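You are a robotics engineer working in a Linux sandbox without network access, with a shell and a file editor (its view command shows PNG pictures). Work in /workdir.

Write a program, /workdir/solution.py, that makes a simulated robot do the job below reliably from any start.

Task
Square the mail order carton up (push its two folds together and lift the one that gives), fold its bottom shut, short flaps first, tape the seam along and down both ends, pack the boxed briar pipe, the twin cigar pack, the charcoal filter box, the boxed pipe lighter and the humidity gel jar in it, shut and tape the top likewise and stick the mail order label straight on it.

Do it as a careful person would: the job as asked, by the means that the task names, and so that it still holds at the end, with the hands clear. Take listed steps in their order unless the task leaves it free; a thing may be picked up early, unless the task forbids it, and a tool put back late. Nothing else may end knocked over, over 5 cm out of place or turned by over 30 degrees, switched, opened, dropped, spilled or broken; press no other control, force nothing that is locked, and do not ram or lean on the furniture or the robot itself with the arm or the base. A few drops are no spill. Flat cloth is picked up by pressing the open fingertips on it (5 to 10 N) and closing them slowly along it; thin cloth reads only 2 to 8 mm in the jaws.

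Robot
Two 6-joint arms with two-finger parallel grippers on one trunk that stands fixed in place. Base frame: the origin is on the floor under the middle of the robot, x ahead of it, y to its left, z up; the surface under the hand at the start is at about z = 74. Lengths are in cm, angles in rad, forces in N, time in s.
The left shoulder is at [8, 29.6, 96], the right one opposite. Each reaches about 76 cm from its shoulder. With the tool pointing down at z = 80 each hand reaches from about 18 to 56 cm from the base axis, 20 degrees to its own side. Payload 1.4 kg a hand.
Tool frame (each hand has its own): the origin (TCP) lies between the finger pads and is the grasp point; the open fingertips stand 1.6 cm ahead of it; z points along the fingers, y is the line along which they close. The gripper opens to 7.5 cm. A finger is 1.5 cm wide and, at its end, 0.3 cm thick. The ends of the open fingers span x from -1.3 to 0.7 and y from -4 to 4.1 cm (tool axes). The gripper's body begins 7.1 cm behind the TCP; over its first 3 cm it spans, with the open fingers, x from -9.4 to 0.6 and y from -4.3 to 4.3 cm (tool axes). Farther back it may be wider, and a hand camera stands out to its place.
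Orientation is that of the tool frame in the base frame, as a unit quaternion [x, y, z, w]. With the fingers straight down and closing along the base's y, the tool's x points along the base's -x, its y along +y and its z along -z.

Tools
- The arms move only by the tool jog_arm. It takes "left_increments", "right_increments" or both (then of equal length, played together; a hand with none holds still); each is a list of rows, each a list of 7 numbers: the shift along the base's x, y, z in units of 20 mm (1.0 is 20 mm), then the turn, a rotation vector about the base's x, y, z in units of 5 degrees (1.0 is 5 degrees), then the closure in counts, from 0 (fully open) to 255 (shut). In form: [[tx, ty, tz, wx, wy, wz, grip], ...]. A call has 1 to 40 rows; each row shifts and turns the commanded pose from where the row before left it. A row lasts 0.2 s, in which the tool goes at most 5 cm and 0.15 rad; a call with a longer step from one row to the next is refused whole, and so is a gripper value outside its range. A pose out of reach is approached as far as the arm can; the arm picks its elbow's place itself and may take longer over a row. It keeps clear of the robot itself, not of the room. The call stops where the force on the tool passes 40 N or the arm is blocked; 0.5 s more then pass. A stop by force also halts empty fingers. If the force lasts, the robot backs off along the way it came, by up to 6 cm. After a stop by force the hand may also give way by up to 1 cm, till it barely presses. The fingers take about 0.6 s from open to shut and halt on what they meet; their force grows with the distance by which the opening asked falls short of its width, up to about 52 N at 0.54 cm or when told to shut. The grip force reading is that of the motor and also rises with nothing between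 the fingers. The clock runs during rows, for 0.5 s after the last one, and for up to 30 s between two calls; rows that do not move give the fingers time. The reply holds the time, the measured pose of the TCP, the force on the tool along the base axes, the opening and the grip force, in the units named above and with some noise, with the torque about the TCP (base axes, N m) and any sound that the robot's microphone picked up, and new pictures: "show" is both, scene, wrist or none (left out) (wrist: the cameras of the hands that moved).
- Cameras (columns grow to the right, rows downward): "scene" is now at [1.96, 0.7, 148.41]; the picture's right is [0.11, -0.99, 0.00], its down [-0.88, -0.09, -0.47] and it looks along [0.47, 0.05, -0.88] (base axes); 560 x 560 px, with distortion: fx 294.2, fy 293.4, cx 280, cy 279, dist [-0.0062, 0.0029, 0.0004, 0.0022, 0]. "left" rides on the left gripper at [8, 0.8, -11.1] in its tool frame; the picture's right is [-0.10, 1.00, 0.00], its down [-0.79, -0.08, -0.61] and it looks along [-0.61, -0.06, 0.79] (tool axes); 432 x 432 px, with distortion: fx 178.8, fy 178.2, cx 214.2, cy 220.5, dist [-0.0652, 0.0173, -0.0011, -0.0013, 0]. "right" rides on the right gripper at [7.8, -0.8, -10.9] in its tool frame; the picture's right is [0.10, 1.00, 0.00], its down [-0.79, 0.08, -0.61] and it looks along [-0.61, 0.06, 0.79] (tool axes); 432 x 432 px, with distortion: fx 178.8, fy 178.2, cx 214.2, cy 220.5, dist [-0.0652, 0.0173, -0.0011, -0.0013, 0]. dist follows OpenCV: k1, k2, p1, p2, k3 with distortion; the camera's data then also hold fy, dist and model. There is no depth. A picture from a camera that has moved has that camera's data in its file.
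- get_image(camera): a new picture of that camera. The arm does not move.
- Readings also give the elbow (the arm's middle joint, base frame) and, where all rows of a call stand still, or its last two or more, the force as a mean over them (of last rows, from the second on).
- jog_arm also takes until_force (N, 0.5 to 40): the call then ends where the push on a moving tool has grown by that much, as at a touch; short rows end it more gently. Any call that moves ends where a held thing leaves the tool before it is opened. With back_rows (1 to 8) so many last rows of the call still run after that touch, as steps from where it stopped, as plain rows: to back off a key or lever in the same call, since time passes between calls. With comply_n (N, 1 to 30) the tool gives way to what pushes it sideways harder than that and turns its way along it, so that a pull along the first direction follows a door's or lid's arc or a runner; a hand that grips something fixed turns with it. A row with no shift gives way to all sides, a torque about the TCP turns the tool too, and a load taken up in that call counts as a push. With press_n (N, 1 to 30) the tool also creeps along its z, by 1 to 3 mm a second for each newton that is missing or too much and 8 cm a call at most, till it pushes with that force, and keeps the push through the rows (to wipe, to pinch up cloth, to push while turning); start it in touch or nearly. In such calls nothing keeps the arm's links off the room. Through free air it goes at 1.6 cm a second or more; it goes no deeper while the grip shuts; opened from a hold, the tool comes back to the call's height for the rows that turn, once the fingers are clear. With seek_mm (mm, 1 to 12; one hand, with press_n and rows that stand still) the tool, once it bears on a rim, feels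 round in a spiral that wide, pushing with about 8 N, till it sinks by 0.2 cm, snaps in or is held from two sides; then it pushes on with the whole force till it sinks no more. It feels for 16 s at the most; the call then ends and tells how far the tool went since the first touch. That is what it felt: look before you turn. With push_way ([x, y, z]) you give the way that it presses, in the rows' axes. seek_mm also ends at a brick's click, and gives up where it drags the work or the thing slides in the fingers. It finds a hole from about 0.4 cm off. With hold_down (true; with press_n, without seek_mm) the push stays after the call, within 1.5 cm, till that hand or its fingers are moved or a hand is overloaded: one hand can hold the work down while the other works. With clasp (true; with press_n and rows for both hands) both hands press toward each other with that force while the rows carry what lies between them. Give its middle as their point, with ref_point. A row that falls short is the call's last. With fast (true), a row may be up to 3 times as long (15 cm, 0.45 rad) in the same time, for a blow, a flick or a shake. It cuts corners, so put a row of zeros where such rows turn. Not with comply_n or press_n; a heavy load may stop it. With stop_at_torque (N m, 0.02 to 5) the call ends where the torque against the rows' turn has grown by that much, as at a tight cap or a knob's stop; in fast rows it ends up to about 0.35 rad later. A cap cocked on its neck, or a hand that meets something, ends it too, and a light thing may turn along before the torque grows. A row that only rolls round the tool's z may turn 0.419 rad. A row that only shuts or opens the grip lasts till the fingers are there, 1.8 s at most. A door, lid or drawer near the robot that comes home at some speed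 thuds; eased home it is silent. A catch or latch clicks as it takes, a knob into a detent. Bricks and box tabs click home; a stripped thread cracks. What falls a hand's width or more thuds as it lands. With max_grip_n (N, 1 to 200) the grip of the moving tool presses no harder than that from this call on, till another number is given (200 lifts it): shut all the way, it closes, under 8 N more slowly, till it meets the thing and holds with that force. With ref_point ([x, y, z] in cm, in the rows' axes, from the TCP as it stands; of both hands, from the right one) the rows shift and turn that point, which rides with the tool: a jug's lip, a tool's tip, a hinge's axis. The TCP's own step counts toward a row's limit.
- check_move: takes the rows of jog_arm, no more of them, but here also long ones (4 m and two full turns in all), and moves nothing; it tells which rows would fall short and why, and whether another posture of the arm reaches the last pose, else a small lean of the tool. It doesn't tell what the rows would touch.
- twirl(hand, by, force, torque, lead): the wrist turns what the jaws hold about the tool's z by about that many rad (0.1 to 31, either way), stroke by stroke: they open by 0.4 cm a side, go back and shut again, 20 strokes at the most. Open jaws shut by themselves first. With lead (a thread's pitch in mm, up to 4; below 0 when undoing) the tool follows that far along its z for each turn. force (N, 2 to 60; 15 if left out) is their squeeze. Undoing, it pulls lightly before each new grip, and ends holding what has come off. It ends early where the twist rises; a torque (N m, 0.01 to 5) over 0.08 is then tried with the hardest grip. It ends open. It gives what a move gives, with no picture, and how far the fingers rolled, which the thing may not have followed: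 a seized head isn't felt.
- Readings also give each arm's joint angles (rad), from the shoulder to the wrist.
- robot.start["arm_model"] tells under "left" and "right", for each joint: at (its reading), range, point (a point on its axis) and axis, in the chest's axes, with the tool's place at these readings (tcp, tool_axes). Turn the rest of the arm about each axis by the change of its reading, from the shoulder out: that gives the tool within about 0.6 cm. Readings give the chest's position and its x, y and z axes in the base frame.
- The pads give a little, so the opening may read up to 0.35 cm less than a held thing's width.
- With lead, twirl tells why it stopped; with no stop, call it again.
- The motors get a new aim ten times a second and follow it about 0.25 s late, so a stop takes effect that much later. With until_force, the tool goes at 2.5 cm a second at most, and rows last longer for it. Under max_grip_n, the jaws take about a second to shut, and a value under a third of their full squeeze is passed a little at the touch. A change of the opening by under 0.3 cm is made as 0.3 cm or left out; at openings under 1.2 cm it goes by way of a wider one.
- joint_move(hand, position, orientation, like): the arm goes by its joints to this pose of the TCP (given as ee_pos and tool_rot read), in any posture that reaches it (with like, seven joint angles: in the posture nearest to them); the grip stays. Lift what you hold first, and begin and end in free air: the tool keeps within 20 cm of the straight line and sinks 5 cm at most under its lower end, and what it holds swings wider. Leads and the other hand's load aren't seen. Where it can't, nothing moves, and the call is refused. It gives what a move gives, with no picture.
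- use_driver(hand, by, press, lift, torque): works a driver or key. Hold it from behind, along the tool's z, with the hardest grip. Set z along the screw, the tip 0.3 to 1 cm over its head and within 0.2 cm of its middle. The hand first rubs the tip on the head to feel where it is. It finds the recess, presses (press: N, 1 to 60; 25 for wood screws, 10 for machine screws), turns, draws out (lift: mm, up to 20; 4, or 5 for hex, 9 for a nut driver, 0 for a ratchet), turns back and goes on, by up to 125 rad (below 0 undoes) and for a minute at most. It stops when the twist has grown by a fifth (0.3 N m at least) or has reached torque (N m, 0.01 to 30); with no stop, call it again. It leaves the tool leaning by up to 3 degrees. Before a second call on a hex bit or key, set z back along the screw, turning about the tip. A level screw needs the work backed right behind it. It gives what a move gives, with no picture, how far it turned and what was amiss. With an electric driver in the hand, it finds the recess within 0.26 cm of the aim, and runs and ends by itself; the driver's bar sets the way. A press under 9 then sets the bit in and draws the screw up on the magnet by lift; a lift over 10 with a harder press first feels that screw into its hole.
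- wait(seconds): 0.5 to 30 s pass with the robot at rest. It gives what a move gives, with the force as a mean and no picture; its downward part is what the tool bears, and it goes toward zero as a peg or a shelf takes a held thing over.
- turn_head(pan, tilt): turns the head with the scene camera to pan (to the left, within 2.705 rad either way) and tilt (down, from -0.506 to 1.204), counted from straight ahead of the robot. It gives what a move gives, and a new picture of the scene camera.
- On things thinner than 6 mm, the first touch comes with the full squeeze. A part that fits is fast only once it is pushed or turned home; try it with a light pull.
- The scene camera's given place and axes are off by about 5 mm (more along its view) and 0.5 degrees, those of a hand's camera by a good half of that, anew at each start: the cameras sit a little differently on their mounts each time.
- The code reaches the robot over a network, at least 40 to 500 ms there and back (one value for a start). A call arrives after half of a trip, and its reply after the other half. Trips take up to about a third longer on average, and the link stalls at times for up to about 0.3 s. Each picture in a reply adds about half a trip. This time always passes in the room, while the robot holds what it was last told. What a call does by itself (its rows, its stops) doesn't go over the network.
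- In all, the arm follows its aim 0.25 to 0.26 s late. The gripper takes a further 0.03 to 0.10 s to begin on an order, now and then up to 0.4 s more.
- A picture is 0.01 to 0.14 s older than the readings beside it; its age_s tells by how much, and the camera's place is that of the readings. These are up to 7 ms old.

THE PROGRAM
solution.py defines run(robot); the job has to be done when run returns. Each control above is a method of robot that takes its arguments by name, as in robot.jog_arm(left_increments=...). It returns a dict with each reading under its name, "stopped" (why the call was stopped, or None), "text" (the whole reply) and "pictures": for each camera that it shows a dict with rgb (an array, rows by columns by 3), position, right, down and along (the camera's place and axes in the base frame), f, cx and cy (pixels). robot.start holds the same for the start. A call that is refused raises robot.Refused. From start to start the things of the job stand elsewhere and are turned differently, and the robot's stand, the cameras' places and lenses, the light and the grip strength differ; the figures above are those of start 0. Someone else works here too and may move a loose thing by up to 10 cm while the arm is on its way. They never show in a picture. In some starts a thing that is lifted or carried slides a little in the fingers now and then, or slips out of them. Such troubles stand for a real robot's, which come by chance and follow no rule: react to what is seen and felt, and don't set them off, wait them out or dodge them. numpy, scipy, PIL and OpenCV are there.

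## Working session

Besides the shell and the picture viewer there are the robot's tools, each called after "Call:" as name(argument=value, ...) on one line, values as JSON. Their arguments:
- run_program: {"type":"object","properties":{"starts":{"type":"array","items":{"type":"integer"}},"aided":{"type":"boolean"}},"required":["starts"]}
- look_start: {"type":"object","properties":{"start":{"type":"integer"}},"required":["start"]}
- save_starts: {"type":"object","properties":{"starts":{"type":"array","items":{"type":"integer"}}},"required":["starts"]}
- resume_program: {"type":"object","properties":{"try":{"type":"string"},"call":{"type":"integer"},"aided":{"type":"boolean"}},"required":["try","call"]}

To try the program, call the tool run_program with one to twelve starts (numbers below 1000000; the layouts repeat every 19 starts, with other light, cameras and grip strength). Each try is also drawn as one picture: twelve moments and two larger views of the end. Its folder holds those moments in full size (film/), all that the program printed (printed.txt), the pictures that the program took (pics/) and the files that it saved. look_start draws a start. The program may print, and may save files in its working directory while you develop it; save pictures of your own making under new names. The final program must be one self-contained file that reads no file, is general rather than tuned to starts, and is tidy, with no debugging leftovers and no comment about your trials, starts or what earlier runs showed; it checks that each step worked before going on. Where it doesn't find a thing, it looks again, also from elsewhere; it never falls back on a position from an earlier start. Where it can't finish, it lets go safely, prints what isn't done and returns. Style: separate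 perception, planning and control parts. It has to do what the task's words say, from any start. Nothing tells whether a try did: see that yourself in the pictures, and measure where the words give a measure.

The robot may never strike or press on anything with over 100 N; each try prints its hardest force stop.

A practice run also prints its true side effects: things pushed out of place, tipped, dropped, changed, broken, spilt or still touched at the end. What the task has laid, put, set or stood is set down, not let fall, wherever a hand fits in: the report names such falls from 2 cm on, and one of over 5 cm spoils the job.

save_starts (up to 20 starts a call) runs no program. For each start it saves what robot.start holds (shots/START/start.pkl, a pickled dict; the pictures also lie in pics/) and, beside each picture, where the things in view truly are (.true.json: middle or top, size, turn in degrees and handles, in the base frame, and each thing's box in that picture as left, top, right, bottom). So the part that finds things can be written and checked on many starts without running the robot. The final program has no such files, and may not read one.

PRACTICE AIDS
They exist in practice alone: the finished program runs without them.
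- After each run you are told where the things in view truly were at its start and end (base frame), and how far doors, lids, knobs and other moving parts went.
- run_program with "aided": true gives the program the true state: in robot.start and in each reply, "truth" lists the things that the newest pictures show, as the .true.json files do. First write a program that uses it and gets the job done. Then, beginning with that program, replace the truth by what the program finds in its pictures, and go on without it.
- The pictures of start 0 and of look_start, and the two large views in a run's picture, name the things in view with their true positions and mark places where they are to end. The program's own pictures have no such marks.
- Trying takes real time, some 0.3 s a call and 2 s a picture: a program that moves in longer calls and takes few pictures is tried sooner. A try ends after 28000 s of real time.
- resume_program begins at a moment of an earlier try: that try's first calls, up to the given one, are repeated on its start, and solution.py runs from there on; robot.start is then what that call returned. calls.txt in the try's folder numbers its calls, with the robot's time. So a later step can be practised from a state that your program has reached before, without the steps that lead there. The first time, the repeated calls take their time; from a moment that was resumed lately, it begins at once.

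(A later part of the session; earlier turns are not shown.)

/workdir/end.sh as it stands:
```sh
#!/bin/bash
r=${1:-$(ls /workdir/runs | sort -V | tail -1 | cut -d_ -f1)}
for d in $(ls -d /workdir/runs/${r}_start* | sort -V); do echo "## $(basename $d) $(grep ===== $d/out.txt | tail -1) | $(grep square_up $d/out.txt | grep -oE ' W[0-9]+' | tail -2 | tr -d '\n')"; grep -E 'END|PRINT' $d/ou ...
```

Call:
run_program(starts=[0,9,7,13,11,14,4,18,5,2], aided=true)

```text
start 0: the program ran to its end; ended at 955 s after 418 calls; force stops 0; side effects: none; picture: runs/066_start0/film.png
truly, at the start (base frame, cm): mail order carton middle [42.8, -0.1, 74.2], turned -88.0 degrees; boxed briar pipe middle [44.4, 19.7, 75.9], turned -165.0 degrees; mail order carton inside top [38.4, -0.3, 82.8], turned -88.0 degrees; twin cigar pack middle [31.8, 36.4, 75.3], turned -160.0 degrees; charcoal filter box middle [23.6, 16.2, 75.7], turned -39.0 degrees; boxed pipe lighter middle [40.1, 27.8, 75.4], turned -156.0 degrees; humidity gel jar middle [32.1, 24.3, 75.9], turned -75.0 degrees; mail order label middle [65.2, -36.1, 81.5], turned -83.0 degrees; mail order carton back bottom flap middle [33.9, -17.4, 75.2], turned to 0.0 degrees (shut 90.0, open 0.0); mail order carton front bottom flap middle [33.4, -0.4, 74.2], turned to 0.0 degrees (shut 90.0, open 0.0); mail order carton left bottom flap middle [33.7, 3.6, 74.9], turned to 0.0 degrees (shut 90.0, open 0.0); mail order carton left wall middle [42.7, 3.9, 74.9], turned to 2.0 degrees (shut 90.0, open 0.0); mail order carton back wall middle [43.3, -17.1, 75.2], turned to 178.0 degrees (shut 90.0, open 0.0); mail order carton left top flap middle [51.7, 4.1, 74.9], turned to 0.0 degrees (shut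 90.0, open 0.0); mail order carton back top flap middle [52.7, -16.9, 75.2], turned to 0.0 degrees (shut 90.0, open 0.0); mail order carton front top flap middle [52.2, 0.1, 74.2], turned to 0.0 degrees (shut 90.0, open 0.0)
truly, at the end (base frame, cm): mail order carton middle [50.4, -8.9, 79.3], turned -52.0 degrees; boxed briar pipe middle [42.8, -18.7, 76.6], turned 125.0 degrees; twin cigar pack middle [48.1, -15.6, 76.0], turned 127.0 degrees; charcoal filter box middle [46.2, -13.4, 79.1], turned -53.0 degrees; boxed pipe lighter middle [41.9, -17.9, 79.9], turned 125.0 degrees; humidity gel jar middle [50.6, -19.3, 79.3], turned -40.0 degrees; mail order label middle [65.2, -36.1, 81.5], turned -83.0 degrees; mail order carton back top flap middle [38.6, -18.5, 88.0], turned to 32.2 degrees (shut 90.0, open 0.0); red tape gun middle [44.9, -56.3, 76.9], turned 23.0 degrees
truly, parts that move: mail order carton back bottom flap turns from 90 (shut) to 0 (open) degrees: 0 at the start, -5.1 to 89.8 on the way, 89.8 at the end; mail order carton front bottom flap turns from 90 (shut) to 0 (open) degrees: 0 at the start, -0.6 to 90.3 on the way, 89.8 at the end; mail order carton left bottom flap turns from 90 (shut) to 0 (open) degrees: 0 at the start, 0 to 139.3 on the way, 89.7 at the end; mail order carton left wall turns from 90 (shut) to 0 (open) degrees: 2 at the start, 2 to 111.4 on the way, 88.6 at the end; mail order carton back wall turns from 90 (shut) to 0 (open) degrees: 178 at the start, 68.6 to 178 on the way, 91.4 at the end; mail order carton left top flap turns from 90 (shut) to 0 (open) degrees: 0 at the start, -1.3 to 122.7 on the way, 88.1 at the end; mail order carton back top flap turns from 90 (shut) to 0 (open) degrees: 0 at the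 start, -1.1 to 58 on the way, 32.2 at the end; mail order carton front top flap turns from 90 (shut) to 0 (open) degrees: 0 at the start, -2.5 to 80.8 on the way, 44.5 at the end

start 9: the program ran to its end; ended at 1039 s after 452 calls; force stops 0; side effects: none; picture: runs/066_start9/film.png
truly, at the start (base frame, cm): mail order carton middle [37.0, 3.4, 74.2], turned -98.0 degrees; boxed briar pipe middle [58.5, 10.2, 75.9], turned -84.0 degrees; mail order carton inside top [32.6, 4.0, 82.8], turned -98.0 degrees; twin cigar pack middle [38.0, 39.1, 75.3], turned -84.0 degrees; charcoal filter box middle [46.7, 32.5, 75.7], turned 101.0 degrees; boxed pipe lighter middle [58.4, 27.5, 75.4], turned 21.0 degrees; humidity gel jar middle [27.9, 29.9, 75.9], turned -30.0 degrees; mail order label middle [48.9, -35.1, 81.5], turned -98.0 degrees; red tape gun middle [32.0, -47.0, 76.9], turned 2.0 degrees; label feeder middle [51.5, -35.4, 77.7], turned -98.0 degrees; mail order carton right wall middle [34.2, -17.4, 74.5], turned to 2.0 degrees (shut 90.0, open 0.0); mail order carton right bottom flap middle [25.2, -16.2, 74.5], turned to -0.0 degrees (shut 90.0, open 0.0); mail order carton back wall middle [34.7, -13.4, 75.2], turned to 178.0 degrees (shut 90.0, open 0.0); mail order carton back bottom flap middle [25.4, -12.1, 75.2], turned to 0.0 degrees (shut 90.0, open 0.0); mail order carton back top flap middle [44.0, -14.7, 75.2], turned to 0.0 degrees (shut 90.0, open 0.0)
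truly, at the end (base frame, cm): mail order carton middle [50.3, -0.2, 79.2], turned -46.0 degrees; mail order label middle [47.1, -2.4, 84.6], turned -132.0 degrees; red tape gun middle [31.7, -49.1, 76.9], turned 12.0 degrees
truly, parts that move: mail order carton right wall turns from 90 (shut) to 0 (open) degrees: 2 at the start, 2 to 114.5 on the way, 88.6 at the end; mail order carton right bottom flap turns from 90 (shut) to 0 (open) degrees: -0 at the start, -0 to 151.6 on the way, 89.7 at the end; mail order carton back wall turns from 90 (shut) to 0 (open) degrees: 178 at the start, 65.5 to 178 on the way, 91.4 at the end; mail order carton back bottom flap turns from 90 (shut) to 0 (open) degrees: 0 at the start, -6 to 90.3 on the way, 90 at the end; mail order carton back top flap turns from 90 (shut) to 0 (open) degrees: 0 at the start, -0.1 to 90.3 on the way, 90.1 at the end; mail order carton front bottom flap turns from 90 (shut) to 0 (open) degrees: 0 at the start, -0.3 to 90.3 on the way, 90 at the end; mail order carton left bottom flap turns from 90 (shut) to 0 (open) degrees: 0 at the start, 0 to 133.3 on the way, 89.7 at the end; mail order carton left wall turns from 90 (shut) to 0 (open) degrees: 2 at the start, 2 to 114.5 on the way, 88.6 at the end

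start 7: the program ran to its end; ended at 1016 s after 463 calls; force stops 0; side effects: none; picture: runs/066_start7/film.png
truly, at the start (base frame, cm): mail order carton middle [43.3, -2.9, 74.2], turned -72.0 degrees; boxed briar pipe middle [60.4, 32.0, 75.9], turned 88.0 degrees; mail order carton inside top [39.0, -4.2, 82.8], turned -72.0 degrees; twin cigar pack middle [49.2, 29.6, 75.3], turned -72.0 degrees; charcoal filter box middle [37.8, 15.9, 75.7], turned -33.0 degrees; boxed pipe lighter middle [60.4, 17.6, 75.4], turned 57.0 degrees; humidity gel jar middle [37.4, 25.6, 75.9], turned 74.0 degrees; mail order label middle [68.3, -33.8, 81.5], turned -103.0 degrees; mail order carton front bottom flap middle [34.4, -5.7, 74.2], turned to 0.0 degrees (shut 90.0, open 0.0); mail order carton left bottom flap middle [33.5, -1.8, 74.9], turned to 0.0 degrees (shut 90.0, open 0.0); mail order carton back bottom flap middle [39.5, -21.9, 75.2], turned to 0.0 degrees (shut 90.0, open 0.0); mail order carton left wall middle [42.1, 1.0, 74.9], turned to 2.0 degrees (shut 90.0, open 0.0); mail order carton back wall middle [48.4, -19.1, 75.2], turned to 178.0 degrees (shut 90.0, open 0.0); mail order carton front top flap middle [52.3, 0.0, 74.2], turned to 0.0 degrees (shut 90.0, open 0.0); mail order carton left top flap middle [50.7, 3.7, 74.9], turned to 0.0 degrees (shut 90.0, open 0.0); mail order carton back top flap middle [57.4, -16.2, 75.2], turned to 0.0 degrees (shut 90.0, open 0.0)
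truly, at the end (base frame, cm): mail order carton middle [52.5, -1.4, 79.2], turned -39.0 degrees; boxed briar pipe middle [47.4, -12.8, 76.6], turned 139.0 degrees; twin cigar pack middle [51.3, -8.1, 76.0], turned -39.0 degrees; charcoal filter box middle [49.6, -7.0, 79.0], turned -39.0 degrees; boxed pipe lighter middle [46.2, -11.5, 79.8], turned -39.0 degrees; humidity gel jar middle [54.8, -11.4, 79.3], turned 89.0 degrees; mail order label middle [49.4, -5.2, 84.5], turned -131.0 degrees
truly, parts that move: mail order carton front bottom flap turns from 90 (shut) to 0 (open) degrees: 0 at the start, -0.6 to 90.3 on the way, 90 at the end; mail order carton left bottom flap turns from 90 (shut) to 0 (open) degrees: 0 at the start, 0 to 133.4 on the way, 89.7 at the end; mail order carton back bottom flap turns from 90 (shut) to 0 (open) degrees: 0 at the start, -5 to 90.3 on the way, 90 at the end; mail order carton left wall turns from 90 (shut) to 0 (open) degrees: 2 at the start, 2 to 113.4 on the way, 89.7 at the end; mail order carton back wall turns from 90 (shut) to 0 (open) degrees: 178 at the start, 66.6 to 178 on the way, 90.3 at the end; mail order carton front top flap turns from 90 (shut) to 0 (open) degrees: 0 at the start, -3.7 to 90.3 on the way, 90.2 at the end; mail order carton left top flap turns from 90 (shut) to 0 (open) degrees: 0 at the start, -1.5 to 118.6 on the way, 89.9 at the end; mail order carton back top flap turns from 90 (shut) to 0 (open) degrees: 0 at the start, -1.5 to 90.3 on the way, 90.2 at the end

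start 13: the program ran to its end; ended at 932 s after 416 calls; force stops 0; side effects: wc carton front top is still touched; wc gun is still touched; picture: runs/066_start13/film.png
truly, at the start (base frame, cm): mail order carton middle [42.6, 4.1, 74.2], turned -101.0 degrees; boxed briar pipe middle [51.7, 35.2, 75.9], turned -85.0 degrees; mail order carton inside top [38.3, 5.0, 82.8], turned -101.0 degrees; twin cigar pack middle [43.8, 31.0, 75.3], turned -93.0 degrees; charcoal filter box middle [35.2, 28.3, 75.7], turned -115.0 degrees; boxed pipe lighter middle [30.2, 41.8, 75.4], turned 45.0 degrees; humidity gel jar middle [25.6, 32.8, 75.9], turned -81.0 degrees; mail order label middle [68.4, -28.1, 81.5], turned -104.0 degrees; mail order carton back bottom flap middle [30.1, -10.7, 75.2], turned to 0.0 degrees (shut 90.0, open 0.0); mail order carton back wall middle [39.3, -12.5, 75.2], turned to 178.0 degrees (shut 90.0, open 0.0); mail order carton front bottom flap middle [33.4, 6.0, 74.2], turned to 0.0 degrees (shut 90.0, open 0.0); mail order carton left bottom flap middle [34.6, 9.8, 74.9], turned to 0.0 degrees (shut 90.0, open 0.0); mail order carton left wall middle [43.4, 8.0, 74.9], turned to 2.0 degrees (shut 90.0, open 0.0); mail order carton back top flap middle [48.4, -14.4, 75.2], turned to 0.0 degrees (shut 90.0, open 0.0); mail order carton front top flap middle [51.8, 2.2, 74.2], turned to 0.0 degrees (shut 90.0, open 0.0); mail order carton left top flap middle [52.3, 6.2, 74.9], turned to 0.0 degrees (shut 90.0, open 0.0)
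truly, at the end (base frame, cm): mail order carton middle [51.2, 1.3, 79.2], turned -49.0 degrees; boxed briar pipe middle [44.5, -9.0, 76.6], turned -50.0 degrees; mail order carton inside top [44.7, -4.5, 74.8], turned -49.0 degrees; twin cigar pack middle [49.0, -5.1, 76.0], turned -49.0 degrees; charcoal filter box middle [47.4, -3.6, 79.0], turned 131.0 degrees; boxed pipe lighter middle [43.5, -7.7, 79.8], turned -48.0 degrees; humidity gel jar middle [52.3, -9.1, 79.3], turned -72.0 degrees; mail order label middle [68.4, -28.1, 81.5], turned -104.0 degrees; mail order carton front top flap middle [48.0, -1.6, 84.3], turned to 90.3 degrees (shut 90.0, open 0.0); red tape gun middle [34.1, 6.8, 99.1], turned -49.0 degrees; mail order carton left top flap middle [39.4, 1.8, 83.9], turned to 90.0 degrees (shut 90.0, open 0.0); mail order carton back top flap middle [41.7, -7.6, 84.3], turned to 90.3 degrees (shut 90.0, open 0.0); mail order carton front bottom flap middle [48.0, -1.6, 74.2], turned to 90.0 degrees (shut 90.0, open 0.0); mail order carton right top flap middle [50.3, -10.9, 83.9], turned to 90.0 degrees (shut 90.0, open 0.0); mail order carton left wall middle [36.4, 4.9, 79.2], turned to 88.6 degrees (shut 90.0, open 0.0); mail order carton left bottom flap middle [39.4, 1.7, 74.5], turned to 89.7 degrees (shut 90.0, open 0.0)
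truly, parts that move: mail order carton back bottom flap turns from 90 (shut) to 0 (open) degrees: 0 at the start, -6.2 to 90.1 on the way, 90 at the end; mail order carton back wall turns from 90 (shut) to 0 (open) degrees: 178 at the start, 68.6 to 178 on the way, 91.4 at the end; mail order carton front bottom flap turns from 90 (shut) to 0 (open) degrees: 0 at the start, -0.8 to 90.3 on the way, 90 at the end; mail order carton left bottom flap turns from 90 (shut) to 0 (open) degrees: 0 at the start, 0 to 133 on the way, 89.7 at the end; mail order carton left wall turns from 90 (shut) to 0 (open) degrees: 2 at the start, 2 to 111.4 on the way, 88.6 at the end; mail order carton back top flap turns from 90 (shut) to 0 (open) degrees: 0 at the start, -0.5 to 90.3 on the way, 90.3 at the end; mail order carton front top flap turns from 90 (shut) to 0 (open) degrees: 0 at the start, -3 to 90.3 on the way, 90.3 at the end; mail order carton left top flap turns from 90 (shut) to 0 (open) degrees: 0 at the start, -1.4 to 121.2 on the way, 90 at the end

start 11: the program ran to its end; ended at 480 s after 222 calls; force stops 0; side effects: wc carton back bottom is still touched; wc gun is still touched; picture: runs/066_start11/film.png
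truly, at the start (base frame, cm): mail order carton middle [31.1, 4.1, 74.2], turned -59.0 degrees; boxed briar pipe middle [51.5, 30.1, 75.9], turned 31.0 degrees; mail order carton inside top [27.3, 1.9, 82.8], turned -59.0 degrees; twin cigar pack middle [46.7, 47.7, 75.3], turned 126.0 degrees; charcoal filter box middle [54.7, 14.5, 75.7], turned -146.0 degrees; boxed pipe lighter middle [25.2, 37.6, 75.4], turned 78.0 degrees; humidity gel jar middle [27.8, 26.1, 75.9], turned -18.0 degrees; mail order label middle [60.1, -30.4, 81.5], turned -112.0 degrees; mail order carton front bottom flap middle [23.0, -0.7, 74.2], turned to 0.0 degrees (shut 90.0, open 0.0); mail order carton left bottom flap middle [21.3, 3.0, 74.9], turned to 0.0 degrees (shut 90.0, open 0.0); mail order carton back bottom flap middle [31.7, -15.3, 75.2], turned to 0.0 degrees (shut 90.0, open 0.0); mail order carton left wall middle [29.1, 7.6, 74.9], turned to 2.0 degrees (shut 90.0, open 0.0); mail order carton back wall middle [39.8, -10.5, 75.2], turned to 178.0 degrees (shut 90.0, open 0.0); mail order carton front top flap middle [39.2, 8.9, 74.2], turned to 0.0 degrees (shut 90.0, open 0.0); mail order carton left top flap middle [36.8, 12.2, 74.9], turned to 0.0 degrees (shut 90.0, open 0.0); mail order carton back top flap middle [47.9, -5.7, 75.2], turned to 0.0 degrees (shut 90.0, open 0.0)
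truly, at the end (base frame, cm): mail order carton middle [32.7, -6.4, 87.6], turned -61.0 degrees; boxed briar pipe middle [32.6, 51.4, 75.9], turned 59.0 degrees; mail order carton inside top [40.3, -2.2, 92.1], turned -61.0 degrees; twin cigar pack middle [46.7, 47.7, 75.3], turned 126.0 degrees; charcoal filter box middle [56.3, 29.1, 75.7], turned 104.0 degrees; boxed pipe lighter middle [25.2, 37.6, 75.4], turned 78.0 degrees; humidity gel jar middle [35.2, 38.9, 75.9], turned -19.0 degrees; mail order label middle [60.1, -30.4, 81.5], turned -112.0 degrees; mail order carton back bottom flap middle [44.4, -0.5, 92.7], turned to 89.8 degrees (shut 90.0, open 0.0); mail order carton back wall middle [48.1, 1.6, 87.6], turned to 91.7 degrees (shut 90.0, open 0.0); red tape gun middle [36.7, 5.0, 108.7], turned -54.0 degrees; mail order carton left bottom flap middle [36.3, 4.8, 92.3], turned to 90.0 degrees (shut 90.0, open 0.0); mail order carton front bottom flap middle [36.5, -4.3, 92.7], turned to 90.3 degrees (shut 90.0, open 0.0); mail order carton left wall middle [34.3, 8.7, 87.6], turned to 88.3 degrees (shut 90.0, open 0.0); mail order carton right bottom flap middle [44.6, -9.7, 92.3], turned to 90.0 degrees (shut 90.0, open 0.0); mail order carton back top flap middle [47.8, 1.4, 78.3], turned to 4.9 degrees (shut 90.0, open 0.0)
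truly, parts that move: mail order carton front bottom flap turns from 90 (shut) to 0 (open) degrees: 0 at the start, -1 to 90.3 on the way, 90.3 at the end; mail order carton left bottom flap turns from 90 (shut) to 0 (open) degrees: 0 at the start, 0 to 130.3 on the way, 90 at the end; mail order carton back bottom flap turns from 90 (shut) to 0 (open) degrees: 0 at the start, -6.2 to 89.8 on the way, 89.8 at the end; mail order carton left wall turns from 90 (shut) to 0 (open) degrees: 2 at the start, 2 to 113.7 on the way, 88.3 at the end; mail order carton back wall turns from 90 (shut) to 0 (open) degrees: 178 at the start, 66.3 to 178 on the way, 91.7 at the end; mail order carton front top flap turns from 90 (shut) to 0 (open) degrees: 0 at the start, -4.4 to 4.1 on the way, -2.5 at the end; mail order carton left top flap turns from 90 (shut) to 0 (open) degrees: 0 at the start, -1.3 to 2.3 on the way, -1.2 at the end; mail order carton back top flap turns from 90 (shut) to 0 (open) degrees: 0 at the start, -1.9 to 4.9 on the way, 4.9 at the end

start 14: the program ran to its end; ended at 463 s after 189 calls; force stops 0; side effects: wc carton back is still touched; wc carton back bottom is still touched; wc gun is still touched; picture: runs/066_start14/film.png
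truly, at the start (base frame, cm): mail order carton middle [47.5, 2.0, 74.2], turned -93.0 degrees; boxed briar pipe middle [68.4, 19.7, 75.9], turned -28.0 degrees; mail order carton inside top [43.1, 2.2, 82.8], turned -93.0 degrees; twin cigar pack middle [59.0, 34.3, 75.3], turned 73.0 degrees; charcoal filter box middle [49.0, 43.2, 75.7], turned -147.0 degrees; boxed pipe lighter middle [45.7, 21.8, 75.4], turned -101.0 degrees; humidity gel jar middle [34.9, 23.8, 75.9], turned 72.0 degrees; mail order label middle [62.4, -35.5, 81.5], turned -93.0 degrees; mail order carton front bottom flap middle [38.2, 2.5, 74.2], turned to 0.0 degrees (shut 90.0, open 0.0); mail order carton back bottom flap middle [37.2, -14.5, 75.2], turned to 0.0 degrees (shut 90.0, open 0.0); mail order carton left bottom flap middle [38.8, 6.5, 74.9], turned to 0.0 degrees (shut 90.0, open 0.0); mail order carton back wall middle [46.6, -15.0, 75.2], turned to 178.0 degrees (shut 90.0, open 0.0); mail order carton left wall middle [47.8, 6.0, 74.9], turned to 2.0 degrees (shut 90.0, open 0.0); mail order carton front top flap middle [56.9, 1.4, 74.2], turned to 0.0 degrees (shut 90.0, open 0.0); mail order carton back top flap middle [55.9, -15.5, 75.2], turned to 0.0 degrees (shut 90.0, open 0.0); mail order carton left top flap middle [56.7, 5.4, 74.9], turned to 0.0 degrees (shut 90.0, open 0.0)
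truly, at the end (base frame, cm): mail order carton middle [36.7, -13.2, 87.6], turned -43.0 degrees; boxed briar pipe middle [68.4, 19.7, 75.9], turned -28.0 degrees; mail order carton inside top [42.7, -6.9, 92.1], turned -43.0 degrees; twin cigar pack middle [59.0, 34.3, 75.3], turned 73.0 degrees; charcoal filter box middle [49.0, 43.2, 75.7], turned -147.0 degrees; boxed pipe lighter middle [44.8, 29.0, 75.4], turned -120.0 degrees; mail order label middle [62.4, -35.5, 81.5], turned -93.0 degrees; mail order carton back bottom flap middle [45.8, -3.9, 92.7], turned to 90.2 degrees (shut 90.0, open 0.0); mail order carton back wall middle [48.8, -0.7, 87.6], turned to 90.8 degrees (shut 90.0, open 0.0); red tape gun middle [26.1, 10.4, 109.0], turned -44.0 degrees; mail order carton left bottom flap middle [36.6, -1.3, 92.3], turned to 90.0 degrees (shut 90.0, open 0.0); mail order carton front bottom flap middle [39.7, -10.1, 92.7], turned to 90.2 degrees (shut 90.0, open 0.0); mail order carton back top flap middle [48.7, -0.8, 78.3], turned to 2.1 degrees (shut 90.0, open 0.0); mail order carton left wall middle [33.5, 1.7, 87.6], turned to 89.2 degrees (shut 90.0, open 0.0); mail order carton left top flap middle [33.5, 1.8, 78.7], turned to -1.3 degrees (shut 90.0, open 0.0); mail order carton front top flap middle [36.7, -13.2, 78.3], turned to -0.5 degrees (shut 90.0, open 0.0)
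truly, parts that move: mail order carton front bottom flap turns from 90 (shut) to 0 (open) degrees: 0 at the start, -0.4 to 90.3 on the way, 90.2 at the end; mail order carton back bottom flap turns from 90 (shut) to 0 (open) degrees: 0 at the start, -6.2 to 90.3 on the way, 90.2 at the end; mail order carton left bottom flap turns from 90 (shut) to 0 (open) degrees: 0 at the start, 0 to 137.6 on the way, 90 at the end; mail order carton back wall turns from 90 (shut) to 0 (open) degrees: 178 at the start, 67.1 to 178 on the way, 90.8 at the end; mail order carton left wall turns from 90 (shut) to 0 (open) degrees: 2 at the start, 2 to 112.9 on the way, 89.2 at the end; mail order carton front top flap turns from 90 (shut) to 0 (open) degrees: 0 at the start, -2 to 4.1 on the way, -0.5 at the end; mail order carton back top flap turns from 90 (shut) to 0 (open) degrees: 0 at the start, -2 to 4.7 on the way, 2.1 at the end; mail order carton left top flap turns from 90 (shut) to 0 (open) degrees: 0 at the start, -1.3 to 3.8 on the way, -1.3 at the end

start 4: the program ran to its end; ended at 267 s after 125 calls; force stops 0; side effects: none; picture: runs/066_start4/film.png
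truly, at the start (base frame, cm): mail order carton middle [36.9, -7.0, 74.2], turned -103.0 degrees; boxed briar pipe middle [62.3, 22.0, 75.9], turned -152.0 degrees; mail order carton inside top [32.6, -6.0, 82.8], turned -103.0 degrees; twin cigar pack middle [48.9, 15.9, 75.3], turned -107.0 degrees; charcoal filter box middle [63.4, 7.5, 75.7], turned -89.0 degrees; boxed pipe lighter middle [50.1, 30.6, 75.4], turned 0.0 degrees; humidity gel jar middle [39.5, 21.4, 75.9], turned 48.0 degrees; mail order label middle [45.2, -46.4, 81.5], turned -103.0 degrees; mail order carton front bottom flap middle [27.8, -4.9, 74.2], turned to 0.0 degrees (shut 90.0, open 0.0); mail order carton left bottom flap middle [29.1, -1.1, 74.9], turned to 0.0 degrees (shut 90.0, open 0.0); mail order carton left wall middle [37.8, -3.1, 74.9], turned to 2.0 degrees (shut 90.0, open 0.0); mail order carton back bottom flap middle [23.9, -21.4, 75.2], turned to 0.0 degrees (shut 90.0, open 0.0); mail order carton back wall middle [33.1, -23.6, 75.2], turned to 178.0 degrees (shut 90.0, open 0.0); mail order carton front top flap middle [46.1, -9.1, 74.2], turned to 0.0 degrees (shut 90.0, open 0.0); mail order carton left top flap middle [46.6, -5.1, 74.9], turned to 0.0 degrees (shut 90.0, open 0.0); mail order carton back top flap middle [42.2, -25.7, 75.2], turned to 0.0 degrees (shut 90.0, open 0.0)
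truly, at the end (base frame, cm): boxed briar pipe middle [49.7, 41.2, 75.9], turned 180.0 degrees; mail order carton inside top [31.4, -8.8, 82.9], turned -101.0 degrees; twin cigar pack middle [37.4, 41.5, 75.3], turned 90.0 degrees; charcoal filter box middle [62.2, 21.7, 75.7], turned 0.0 degrees; boxed pipe lighter middle [56.9, 31.2, 75.4], turned -90.0 degrees; humidity gel jar middle [35.1, 29.0, 75.9], turned 66.0 degrees; mail order label middle [45.2, -46.4, 81.5], turned -103.0 degrees; red tape gun middle [27.3, -56.7, 76.9], turned -3.0 degrees; label feeder middle [47.8, -47.0, 77.7], turned -103.0 degrees; mail order carton back bottom flap middle [23.2, -24.5, 75.2], turned to 0.0 degrees (shut 90.0, open 0.0); mail order carton back wall middle [32.4, -26.4, 75.2], turned to 178.0 degrees (shut 90.0, open 0.0)
truly, parts that move: mail order carton front bottom flap turns from 90 (shut) to 0 (open) degrees: 0 at the start, 0 to 0 on the way, -0 at the end; mail order carton left bottom flap turns from 90 (shut) to 0 (open) degrees: 0 at the start, 0 to 0 on the way, 0 at the end; mail order carton left wall turns from 90 (shut) to 0 (open) degrees: 2 at the start, 2 to 2 on the way, 2 at the end; mail order carton back bottom flap turns from 90 (shut) to 0 (open) degrees: 0 at the start, 0 to 0 on the way, 0 at the end; mail order carton back wall turns from 90 (shut) to 0 (open) degrees: 178 at the start, 178 to 178 on the way, 178 at the end; mail order carton front top flap turns from 90 (shut) to 0 (open) degrees: 0 at the start, 0 to 0 on the way, -0 at the end; mail order carton left top flap turns from 90 (shut) to 0 (open) degrees: 0 at the start, 0 to 0 on the way, 0 at the end; mail order carton back top flap turns from 90 (shut) to 0 (open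) degrees: 0 at the start, 0 to 0 on the way, 0 at the end

start 18: the program ran to its end; ended at 1087 s after 473 calls; force stops 0; side effects: none; picture: runs/066_start18/film.png
truly, at the start (base frame, cm): mail order carton middle [38.4, -10.3, 74.2], turned -80.0 degrees; boxed briar pipe middle [45.8, 10.4, 75.9], turned -172.0 degrees; mail order carton inside top [34.0, -11.1, 82.8], turned -80.0 degrees; twin cigar pack middle [52.7, 26.2, 75.3], turned -56.0 degrees; charcoal filter box middle [63.5, 8.4, 75.7], turned -64.0 degrees; boxed pipe lighter middle [29.7, 24.9, 75.4], turned -89.0 degrees; humidity gel jar middle [30.0, 9.6, 75.9], turned 98.0 degrees; mail order label middle [62.6, -40.3, 81.5], turned -115.0 degrees; mail order carton left bottom flap middle [28.9, -7.9, 74.9], turned to 0.0 degrees (shut 90.0, open 0.0); mail order carton front bottom flap middle [29.2, -11.9, 74.2], turned to 0.0 degrees (shut 90.0, open 0.0); mail order carton left wall middle [37.7, -6.4, 74.9], turned to 2.0 degrees (shut 90.0, open 0.0); mail order carton back bottom flap middle [32.1, -28.7, 75.2], turned to 0.0 degrees (shut 90.0, open 0.0); mail order carton back wall middle [41.4, -27.0, 75.2], turned to 178.0 degrees (shut 90.0, open 0.0); mail order carton left top flap middle [46.6, -4.8, 74.9], turned to 0.0 degrees (shut 90.0, open 0.0); mail order carton front top flap middle [47.7, -8.7, 74.2], turned to 0.0 degrees (shut 90.0, open 0.0); mail order carton back top flap middle [50.6, -25.4, 75.2], turned to 0.0 degrees (shut 90.0, open 0.0)
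truly, at the end (base frame, cm): mail order carton middle [54.4, -2.7, 79.2], turned -41.0 degrees; boxed briar pipe middle [49.5, -14.1, 76.6], turned 139.0 degrees; twin cigar pack middle [53.4, -9.8, 76.0], turned -41.0 degrees; charcoal filter box middle [51.4, -8.3, 79.0], turned -41.0 degrees; boxed pipe lighter middle [48.2, -12.7, 79.8], turned -41.0 degrees; humidity gel jar middle [57.3, -12.9, 79.3], turned 116.0 degrees; mail order label middle [51.9, -6.2, 84.5], turned -135.0 degrees
truly, parts that move: mail order carton left bottom flap turns from 90 (shut) to 0 (open) degrees: 0 at the start, 0 to 138.8 on the way, 89.7 at the end; mail order carton front bottom flap turns from 90 (shut) to 0 (open) degrees: 0 at the start, -0.4 to 90.3 on the way, 90 at the end; mail order carton left wall turns from 90 (shut) to 0 (open) degrees: 2 at the start, 2 to 111.8 on the way, 88.4 at the end; mail order carton back bottom flap turns from 90 (shut) to 0 (open) degrees: 0 at the start, -6.4 to 90.1 on the way, 90 at the end; mail order carton back wall turns from 90 (shut) to 0 (open) degrees: 178 at the start, 68.2 to 178 on the way, 91.6 at the end; mail order carton left top flap turns from 90 (shut) to 0 (open) degrees: 0 at the start, -1.5 to 118.6 on the way, 89.8 at the end; mail order carton front top flap turns from 90 (shut) to 0 (open) degrees: 0 at the start, -3.3 to 89.9 on the way, 89.9 at the end; mail order carton back top flap turns from 90 (shut) to 0 (open) degrees: 0 at the start, -0.6 to 90.3 on the way, 90.1 at the end

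start 5: the program ran to its end; ended at 621 s after 284 calls; force stops 0; side effects: wc carton back bottom is still touched; wc gun is still touched; picture: runs/066_start5/film.png
truly, at the start (base frame, cm): mail order carton middle [45.3, -7.8, 74.2], turned -57.0 degrees; boxed briar pipe middle [66.0, 13.5, 75.9], turned 26.0 degrees; mail order carton inside top [41.6, -10.2, 82.8], turned -57.0 degrees; twin cigar pack middle [51.7, 20.7, 75.3], turned -76.0 degrees; charcoal filter box middle [44.1, 13.9, 75.7], turned -75.0 degrees; boxed pipe lighter middle [60.3, 28.6, 75.4], turned -11.0 degrees; humidity gel jar middle [33.8, 15.0, 75.9], turned 126.0 degrees; mail order label middle [74.2, -41.8, 81.5], turned -95.0 degrees; mail order carton left bottom flap middle [35.6, -9.4, 74.9], turned to 0.0 degrees (shut 90.0, open 0.0); mail order carton front bottom flap middle [37.5, -12.9, 74.2], turned to 0.0 degrees (shut 90.0, open 0.0); mail order carton left wall middle [43.1, -4.4, 74.9], turned to 2.0 degrees (shut 90.0, open 0.0); mail order carton back bottom flap middle [46.8, -27.1, 75.2], turned to 0.0 degrees (shut 90.0, open 0.0); mail order carton left top flap middle [50.6, 0.5, 74.9], turned to 0.0 degrees (shut 90.0, open 0.0); mail order carton front top flap middle [53.2, -2.6, 74.2], turned to 0.0 degrees (shut 90.0, open 0.0); mail order carton back wall middle [54.7, -22.0, 75.2], turned to 178.0 degrees (shut 90.0, open 0.0); mail order carton back top flap middle [62.5, -16.8, 75.2], turned to 0.0 degrees (shut 90.0, open 0.0)
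truly, at the end (base frame, cm): mail order carton middle [35.3, -14.9, 87.6], turned -49.0 degrees; boxed briar pipe middle [36.8, 41.1, 75.9], turned 29.0 degrees; mail order carton inside top [41.8, -9.2, 92.1], turned -49.0 degrees; twin cigar pack middle [52.3, 40.9, 75.3], turned -61.0 degrees; charcoal filter box middle [44.5, 33.7, 75.7], turned -90.0 degrees; boxed pipe lighter middle [60.3, 28.6, 75.4], turned -11.0 degrees; humidity gel jar middle [35.0, 28.9, 75.9], turned 124.0 degrees; mail order label middle [74.2, -41.8, 81.5], turned -95.0 degrees; mail order carton back bottom flap middle [45.3, -6.5, 92.7], turned to 90.2 degrees (shut 90.0, open 0.0); mail order carton back wall middle [48.5, -3.6, 87.6], turned to 90.9 degrees (shut 90.0, open 0.0); red tape gun middle [26.7, 8.4, 103.9], turned -47.0 degrees; mail order carton left bottom flap middle [36.4, -3.0, 92.3], turned to 90.0 degrees (shut 90.0, open 0.0); mail order carton front bottom flap middle [38.6, -12.1, 92.7], turned to 90.2 degrees (shut 90.0, open 0.0); mail order carton left wall middle [33.6, 0.3, 87.6], turned to 89.1 degrees (shut 90.0, open 0.0); mail order carton back top flap middle [48.5, -3.7, 78.3], turned to 0.7 degrees (shut 90.0, open 0.0); mail order carton left top flap middle [33.5, 0.3, 78.7], turned to -1.1 degrees (shut 90.0, open 0.0)
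truly, parts that move: mail order carton left bottom flap turns from 90 (shut) to 0 (open) degrees: 0 at the start, 0 to 133.6 on the way, 90 at the end; mail order carton front bottom flap turns from 90 (shut) to 0 (open) degrees: 0 at the start, -7.2 to 90.3 on the way, 90.2 at the end; mail order carton left wall turns from 90 (shut) to 0 (open) degrees: 2 at the start, 2 to 111.1 on the way, 89.1 at the end; mail order carton back bottom flap turns from 90 (shut) to 0 (open) degrees: 0 at the start, -7.6 to 90.2 on the way, 90.2 at the end; mail order carton left top flap turns from 90 (shut) to 0 (open) degrees: 0 at the start, -1.1 to 0 on the way, -1.1 at the end; mail order carton front top flap turns from 90 (shut) to 0 (open) degrees: 0 at the start, -1.5 to 3.6 on the way, 0.6 at the end; mail order carton back wall turns from 90 (shut) to 0 (open) degrees: 178 at the start, 68.9 to 178 on the way, 90.9 at the end; mail order carton back top flap turns from 90 (shut) to 0 (open) degrees: 0 at the start, -2.7 to 3.5 on the way, 0.7 at the end

start 2: the program ran to its end; ended at 808 s after 346 calls; force stops 0; side effects: none; picture: runs/066_start2/film.png
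truly, at the start (base frame, cm): mail order carton middle [47.9, -8.3, 74.2], turned -83.0 degrees; boxed briar pipe middle [69.9, 3.8, 75.9], turned -16.0 degrees; mail order carton inside top [43.5, -8.9, 82.8], turned -83.0 degrees; twin cigar pack middle [54.0, 27.5, 75.3], turned -89.0 degrees; charcoal filter box middle [52.2, 12.1, 75.7], turned -156.0 degrees; boxed pipe lighter middle [38.0, 33.1, 75.4], turned -171.0 degrees; humidity gel jar middle [42.4, 9.7, 75.9], turned 122.0 degrees; mail order label middle [70.1, -32.8, 81.5], turned -85.0 degrees; mail order carton left bottom flap middle [38.5, -5.5, 74.9], turned to 0.0 degrees (shut 90.0, open 0.0); mail order carton front bottom flap middle [38.6, -9.5, 74.2], turned to 0.0 degrees (shut 90.0, open 0.0); mail order carton back bottom flap middle [40.8, -26.4, 75.2], turned to 0.0 degrees (shut 90.0, open 0.0); mail order carton left wall middle [47.4, -4.3, 74.9], turned to 2.0 degrees (shut 90.0, open 0.0); mail order carton back wall middle [50.1, -25.1, 75.2], turned to 178.0 degrees (shut 90.0, open 0.0); mail order carton left top flap middle [56.3, -3.2, 74.9], turned to 0.0 degrees (shut 90.0, open 0.0); mail order carton front top flap middle [57.2, -7.1, 74.2], turned to 0.0 degrees (shut 90.0, open 0.0); mail order carton back top flap middle [59.4, -23.9, 75.2], turned to 0.0 degrees (shut 90.0, open 0.0)
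truly, at the end (base frame, cm): mail order carton middle [41.0, -10.2, 87.6], turned -44.0 degrees; boxed briar pipe middle [54.4, 50.9, 75.9], turned 0.0 degrees; mail order carton inside top [47.0, -3.9, 92.1], turned -44.0 degrees; twin cigar pack middle [54.0, 27.5, 75.3], turned -89.0 degrees; charcoal filter box middle [52.4, 41.1, 75.7], turned -180.0 degrees; boxed pipe lighter middle [38.0, 33.1, 75.4], turned -171.0 degrees; humidity gel jar middle [42.1, 41.0, 75.9], turned 121.0 degrees; mail order label middle [70.1, -32.8, 81.5], turned -85.0 degrees; mail order carton left wall middle [38.0, 4.8, 87.6], turned to 89.3 degrees (shut 90.0, open 0.0); mail order carton left bottom flap middle [41.0, 1.8, 92.3], turned to 90.0 degrees (shut 90.0, open 0.0)
truly, parts that move: mail order carton left bottom flap turns from 90 (shut) to 0 (open) degrees: 0 at the start, 0 to 130.5 on the way, 90 at the end; mail order carton front bottom flap turns from 90 (shut) to 0 (open) degrees: 0 at the start, 0 to 90.3 on the way, 90.2 at the end; mail order carton back bottom flap turns from 90 (shut) to 0 (open) degrees: 0 at the start, -5.2 to 90.3 on the way, 90.2 at the end; mail order carton left wall turns from 90 (shut) to 0 (open) degrees: 2 at the start, 2 to 112.8 on the way, 89.3 at the end; mail order carton back wall turns from 90 (shut) to 0 (open) degrees: 178 at the start, 67.2 to 178 on the way, 90.7 at the end; mail order carton left top flap turns from 90 (shut) to 0 (open) degrees: 0 at the start, -1.4 to 0 on the way, -1.2 at the end; mail order carton front top flap turns from 90 (shut) to 0 (open) degrees: 0 at the start, -2.8 to 2.8 on the way, 0.6 at the end; mail order carton back top flap turns from 90 (shut) to 0 (open) degrees: 0 at the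 start, -2 to 9.7 on the way, 2.7 at the end
```

```bash
cd /workdir; ./end.sh; grep -H "PRINT" runs/066*/out.txt | cut -c10-170
```

```text
## 066_start0 401 ===== 12 tape the top |  W111 W46
58 PRINT Trouble: stopped in row 4 (left hand): the held thing left the tool; the commanded pose is now the measured one.
417 END TROUBLE the tape gun is not where it was seen
## 066_start2 163 ===== 4 tape the bottom |  W113 W47
207 PRINT Trouble: the right arm is hemmed in.
251 PRINT Trouble: the right arm is hemmed in.
292 PRINT Trouble: the right arm is hemmed in.
333 PRINT Trouble: the right arm is hemmed in.
345 END TROUBLE the right arm is hemmed in
## 066_start4 100 ===== 2 square the carton up | 
119 PRINT Trouble: the carton is not as it was left.
124 END TROUBLE the carton is not as it was left
## 066_start5 183 ===== 4 tape the bottom |  W111 W46
229 PRINT Trouble: the right arm is hemmed in.
282 PRINT Trouble: the right arm is hemmed in.
283 END TROUBLE the right arm is hemmed in
## 066_start7     P.stage=k; P.say('=====',k,name); [job.attempt(f) if k not in once else f() for f in step] |  W113 W48
463 END ERROR  recent call last):
## 066_start9     P.stage=k; P.say('=====',k,name); [job.attempt(f) if k not in once else f() for f in step] |  W114 W49
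452 END ERROR  recent call last):
## 066_start11 157 ===== 4 tape the bottom |  W114 W48
187 PRINT Trouble: stopped in row 6 (right hand): the held thing left the tool; the commanded pose is now the measured one.
220 PRINT Trouble: the right arm is hemmed in.
221 END TROUBLE the right arm is hemmed in
## 066_start13 388 ===== 12 tape the top |  W111 W46
68 PRINT Trouble: the carton has not opened.
87 PRINT Trouble: the carton has not opened.
415 END TROUBLE the right arm is hemmed in
## 066_start14 138 ===== 4 tape the bottom |  W113 W48
186 PRINT Trouble: the left arm is hemmed in.
188 END TROUBLE the left arm is hemmed in
## 066_start18     P.stage=k; P.say('=====',k,name); [job.attempt(f) if k not in once else f() for f in step] |  W112 W46
473 END ERROR  recent call last):
start0/out.txt:58 PRINT Trouble: stopped in row 4 (left hand): the held thing left the tool; the commanded pose is now the measured one.
start11/out.txt:187 PRINT Trouble: stopped in row 6 (right hand): the held thing left the tool; the commanded pose is now the measured one.
start11/out.txt:220 PRINT Trouble: the right arm is hemmed in.
start13/out.txt:68 PRINT Trouble: the carton has not opened.
start13/out.txt:87 PRINT Trouble: the carton has not opened.
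start14/out.txt:186 PRINT Trouble: the left arm is hemmed in.
start2/out.txt:207 PRINT Trouble: the right arm is hemmed in.
start2/out.txt:251 PRINT Trouble: the right arm is hemmed in.
start2/out.txt:292 PRINT Trouble: the right arm is hemmed in.
start2/out.txt:333 PRINT Trouble: the right arm is hemmed in.
start4/out.txt:119 PRINT Trouble: the carton is not as it was left.
start5/out.txt:229 PRINT Trouble: the right arm is hemmed in.
start5/out.txt:282 PRINT Trouble: the right arm is hemmed in.
```

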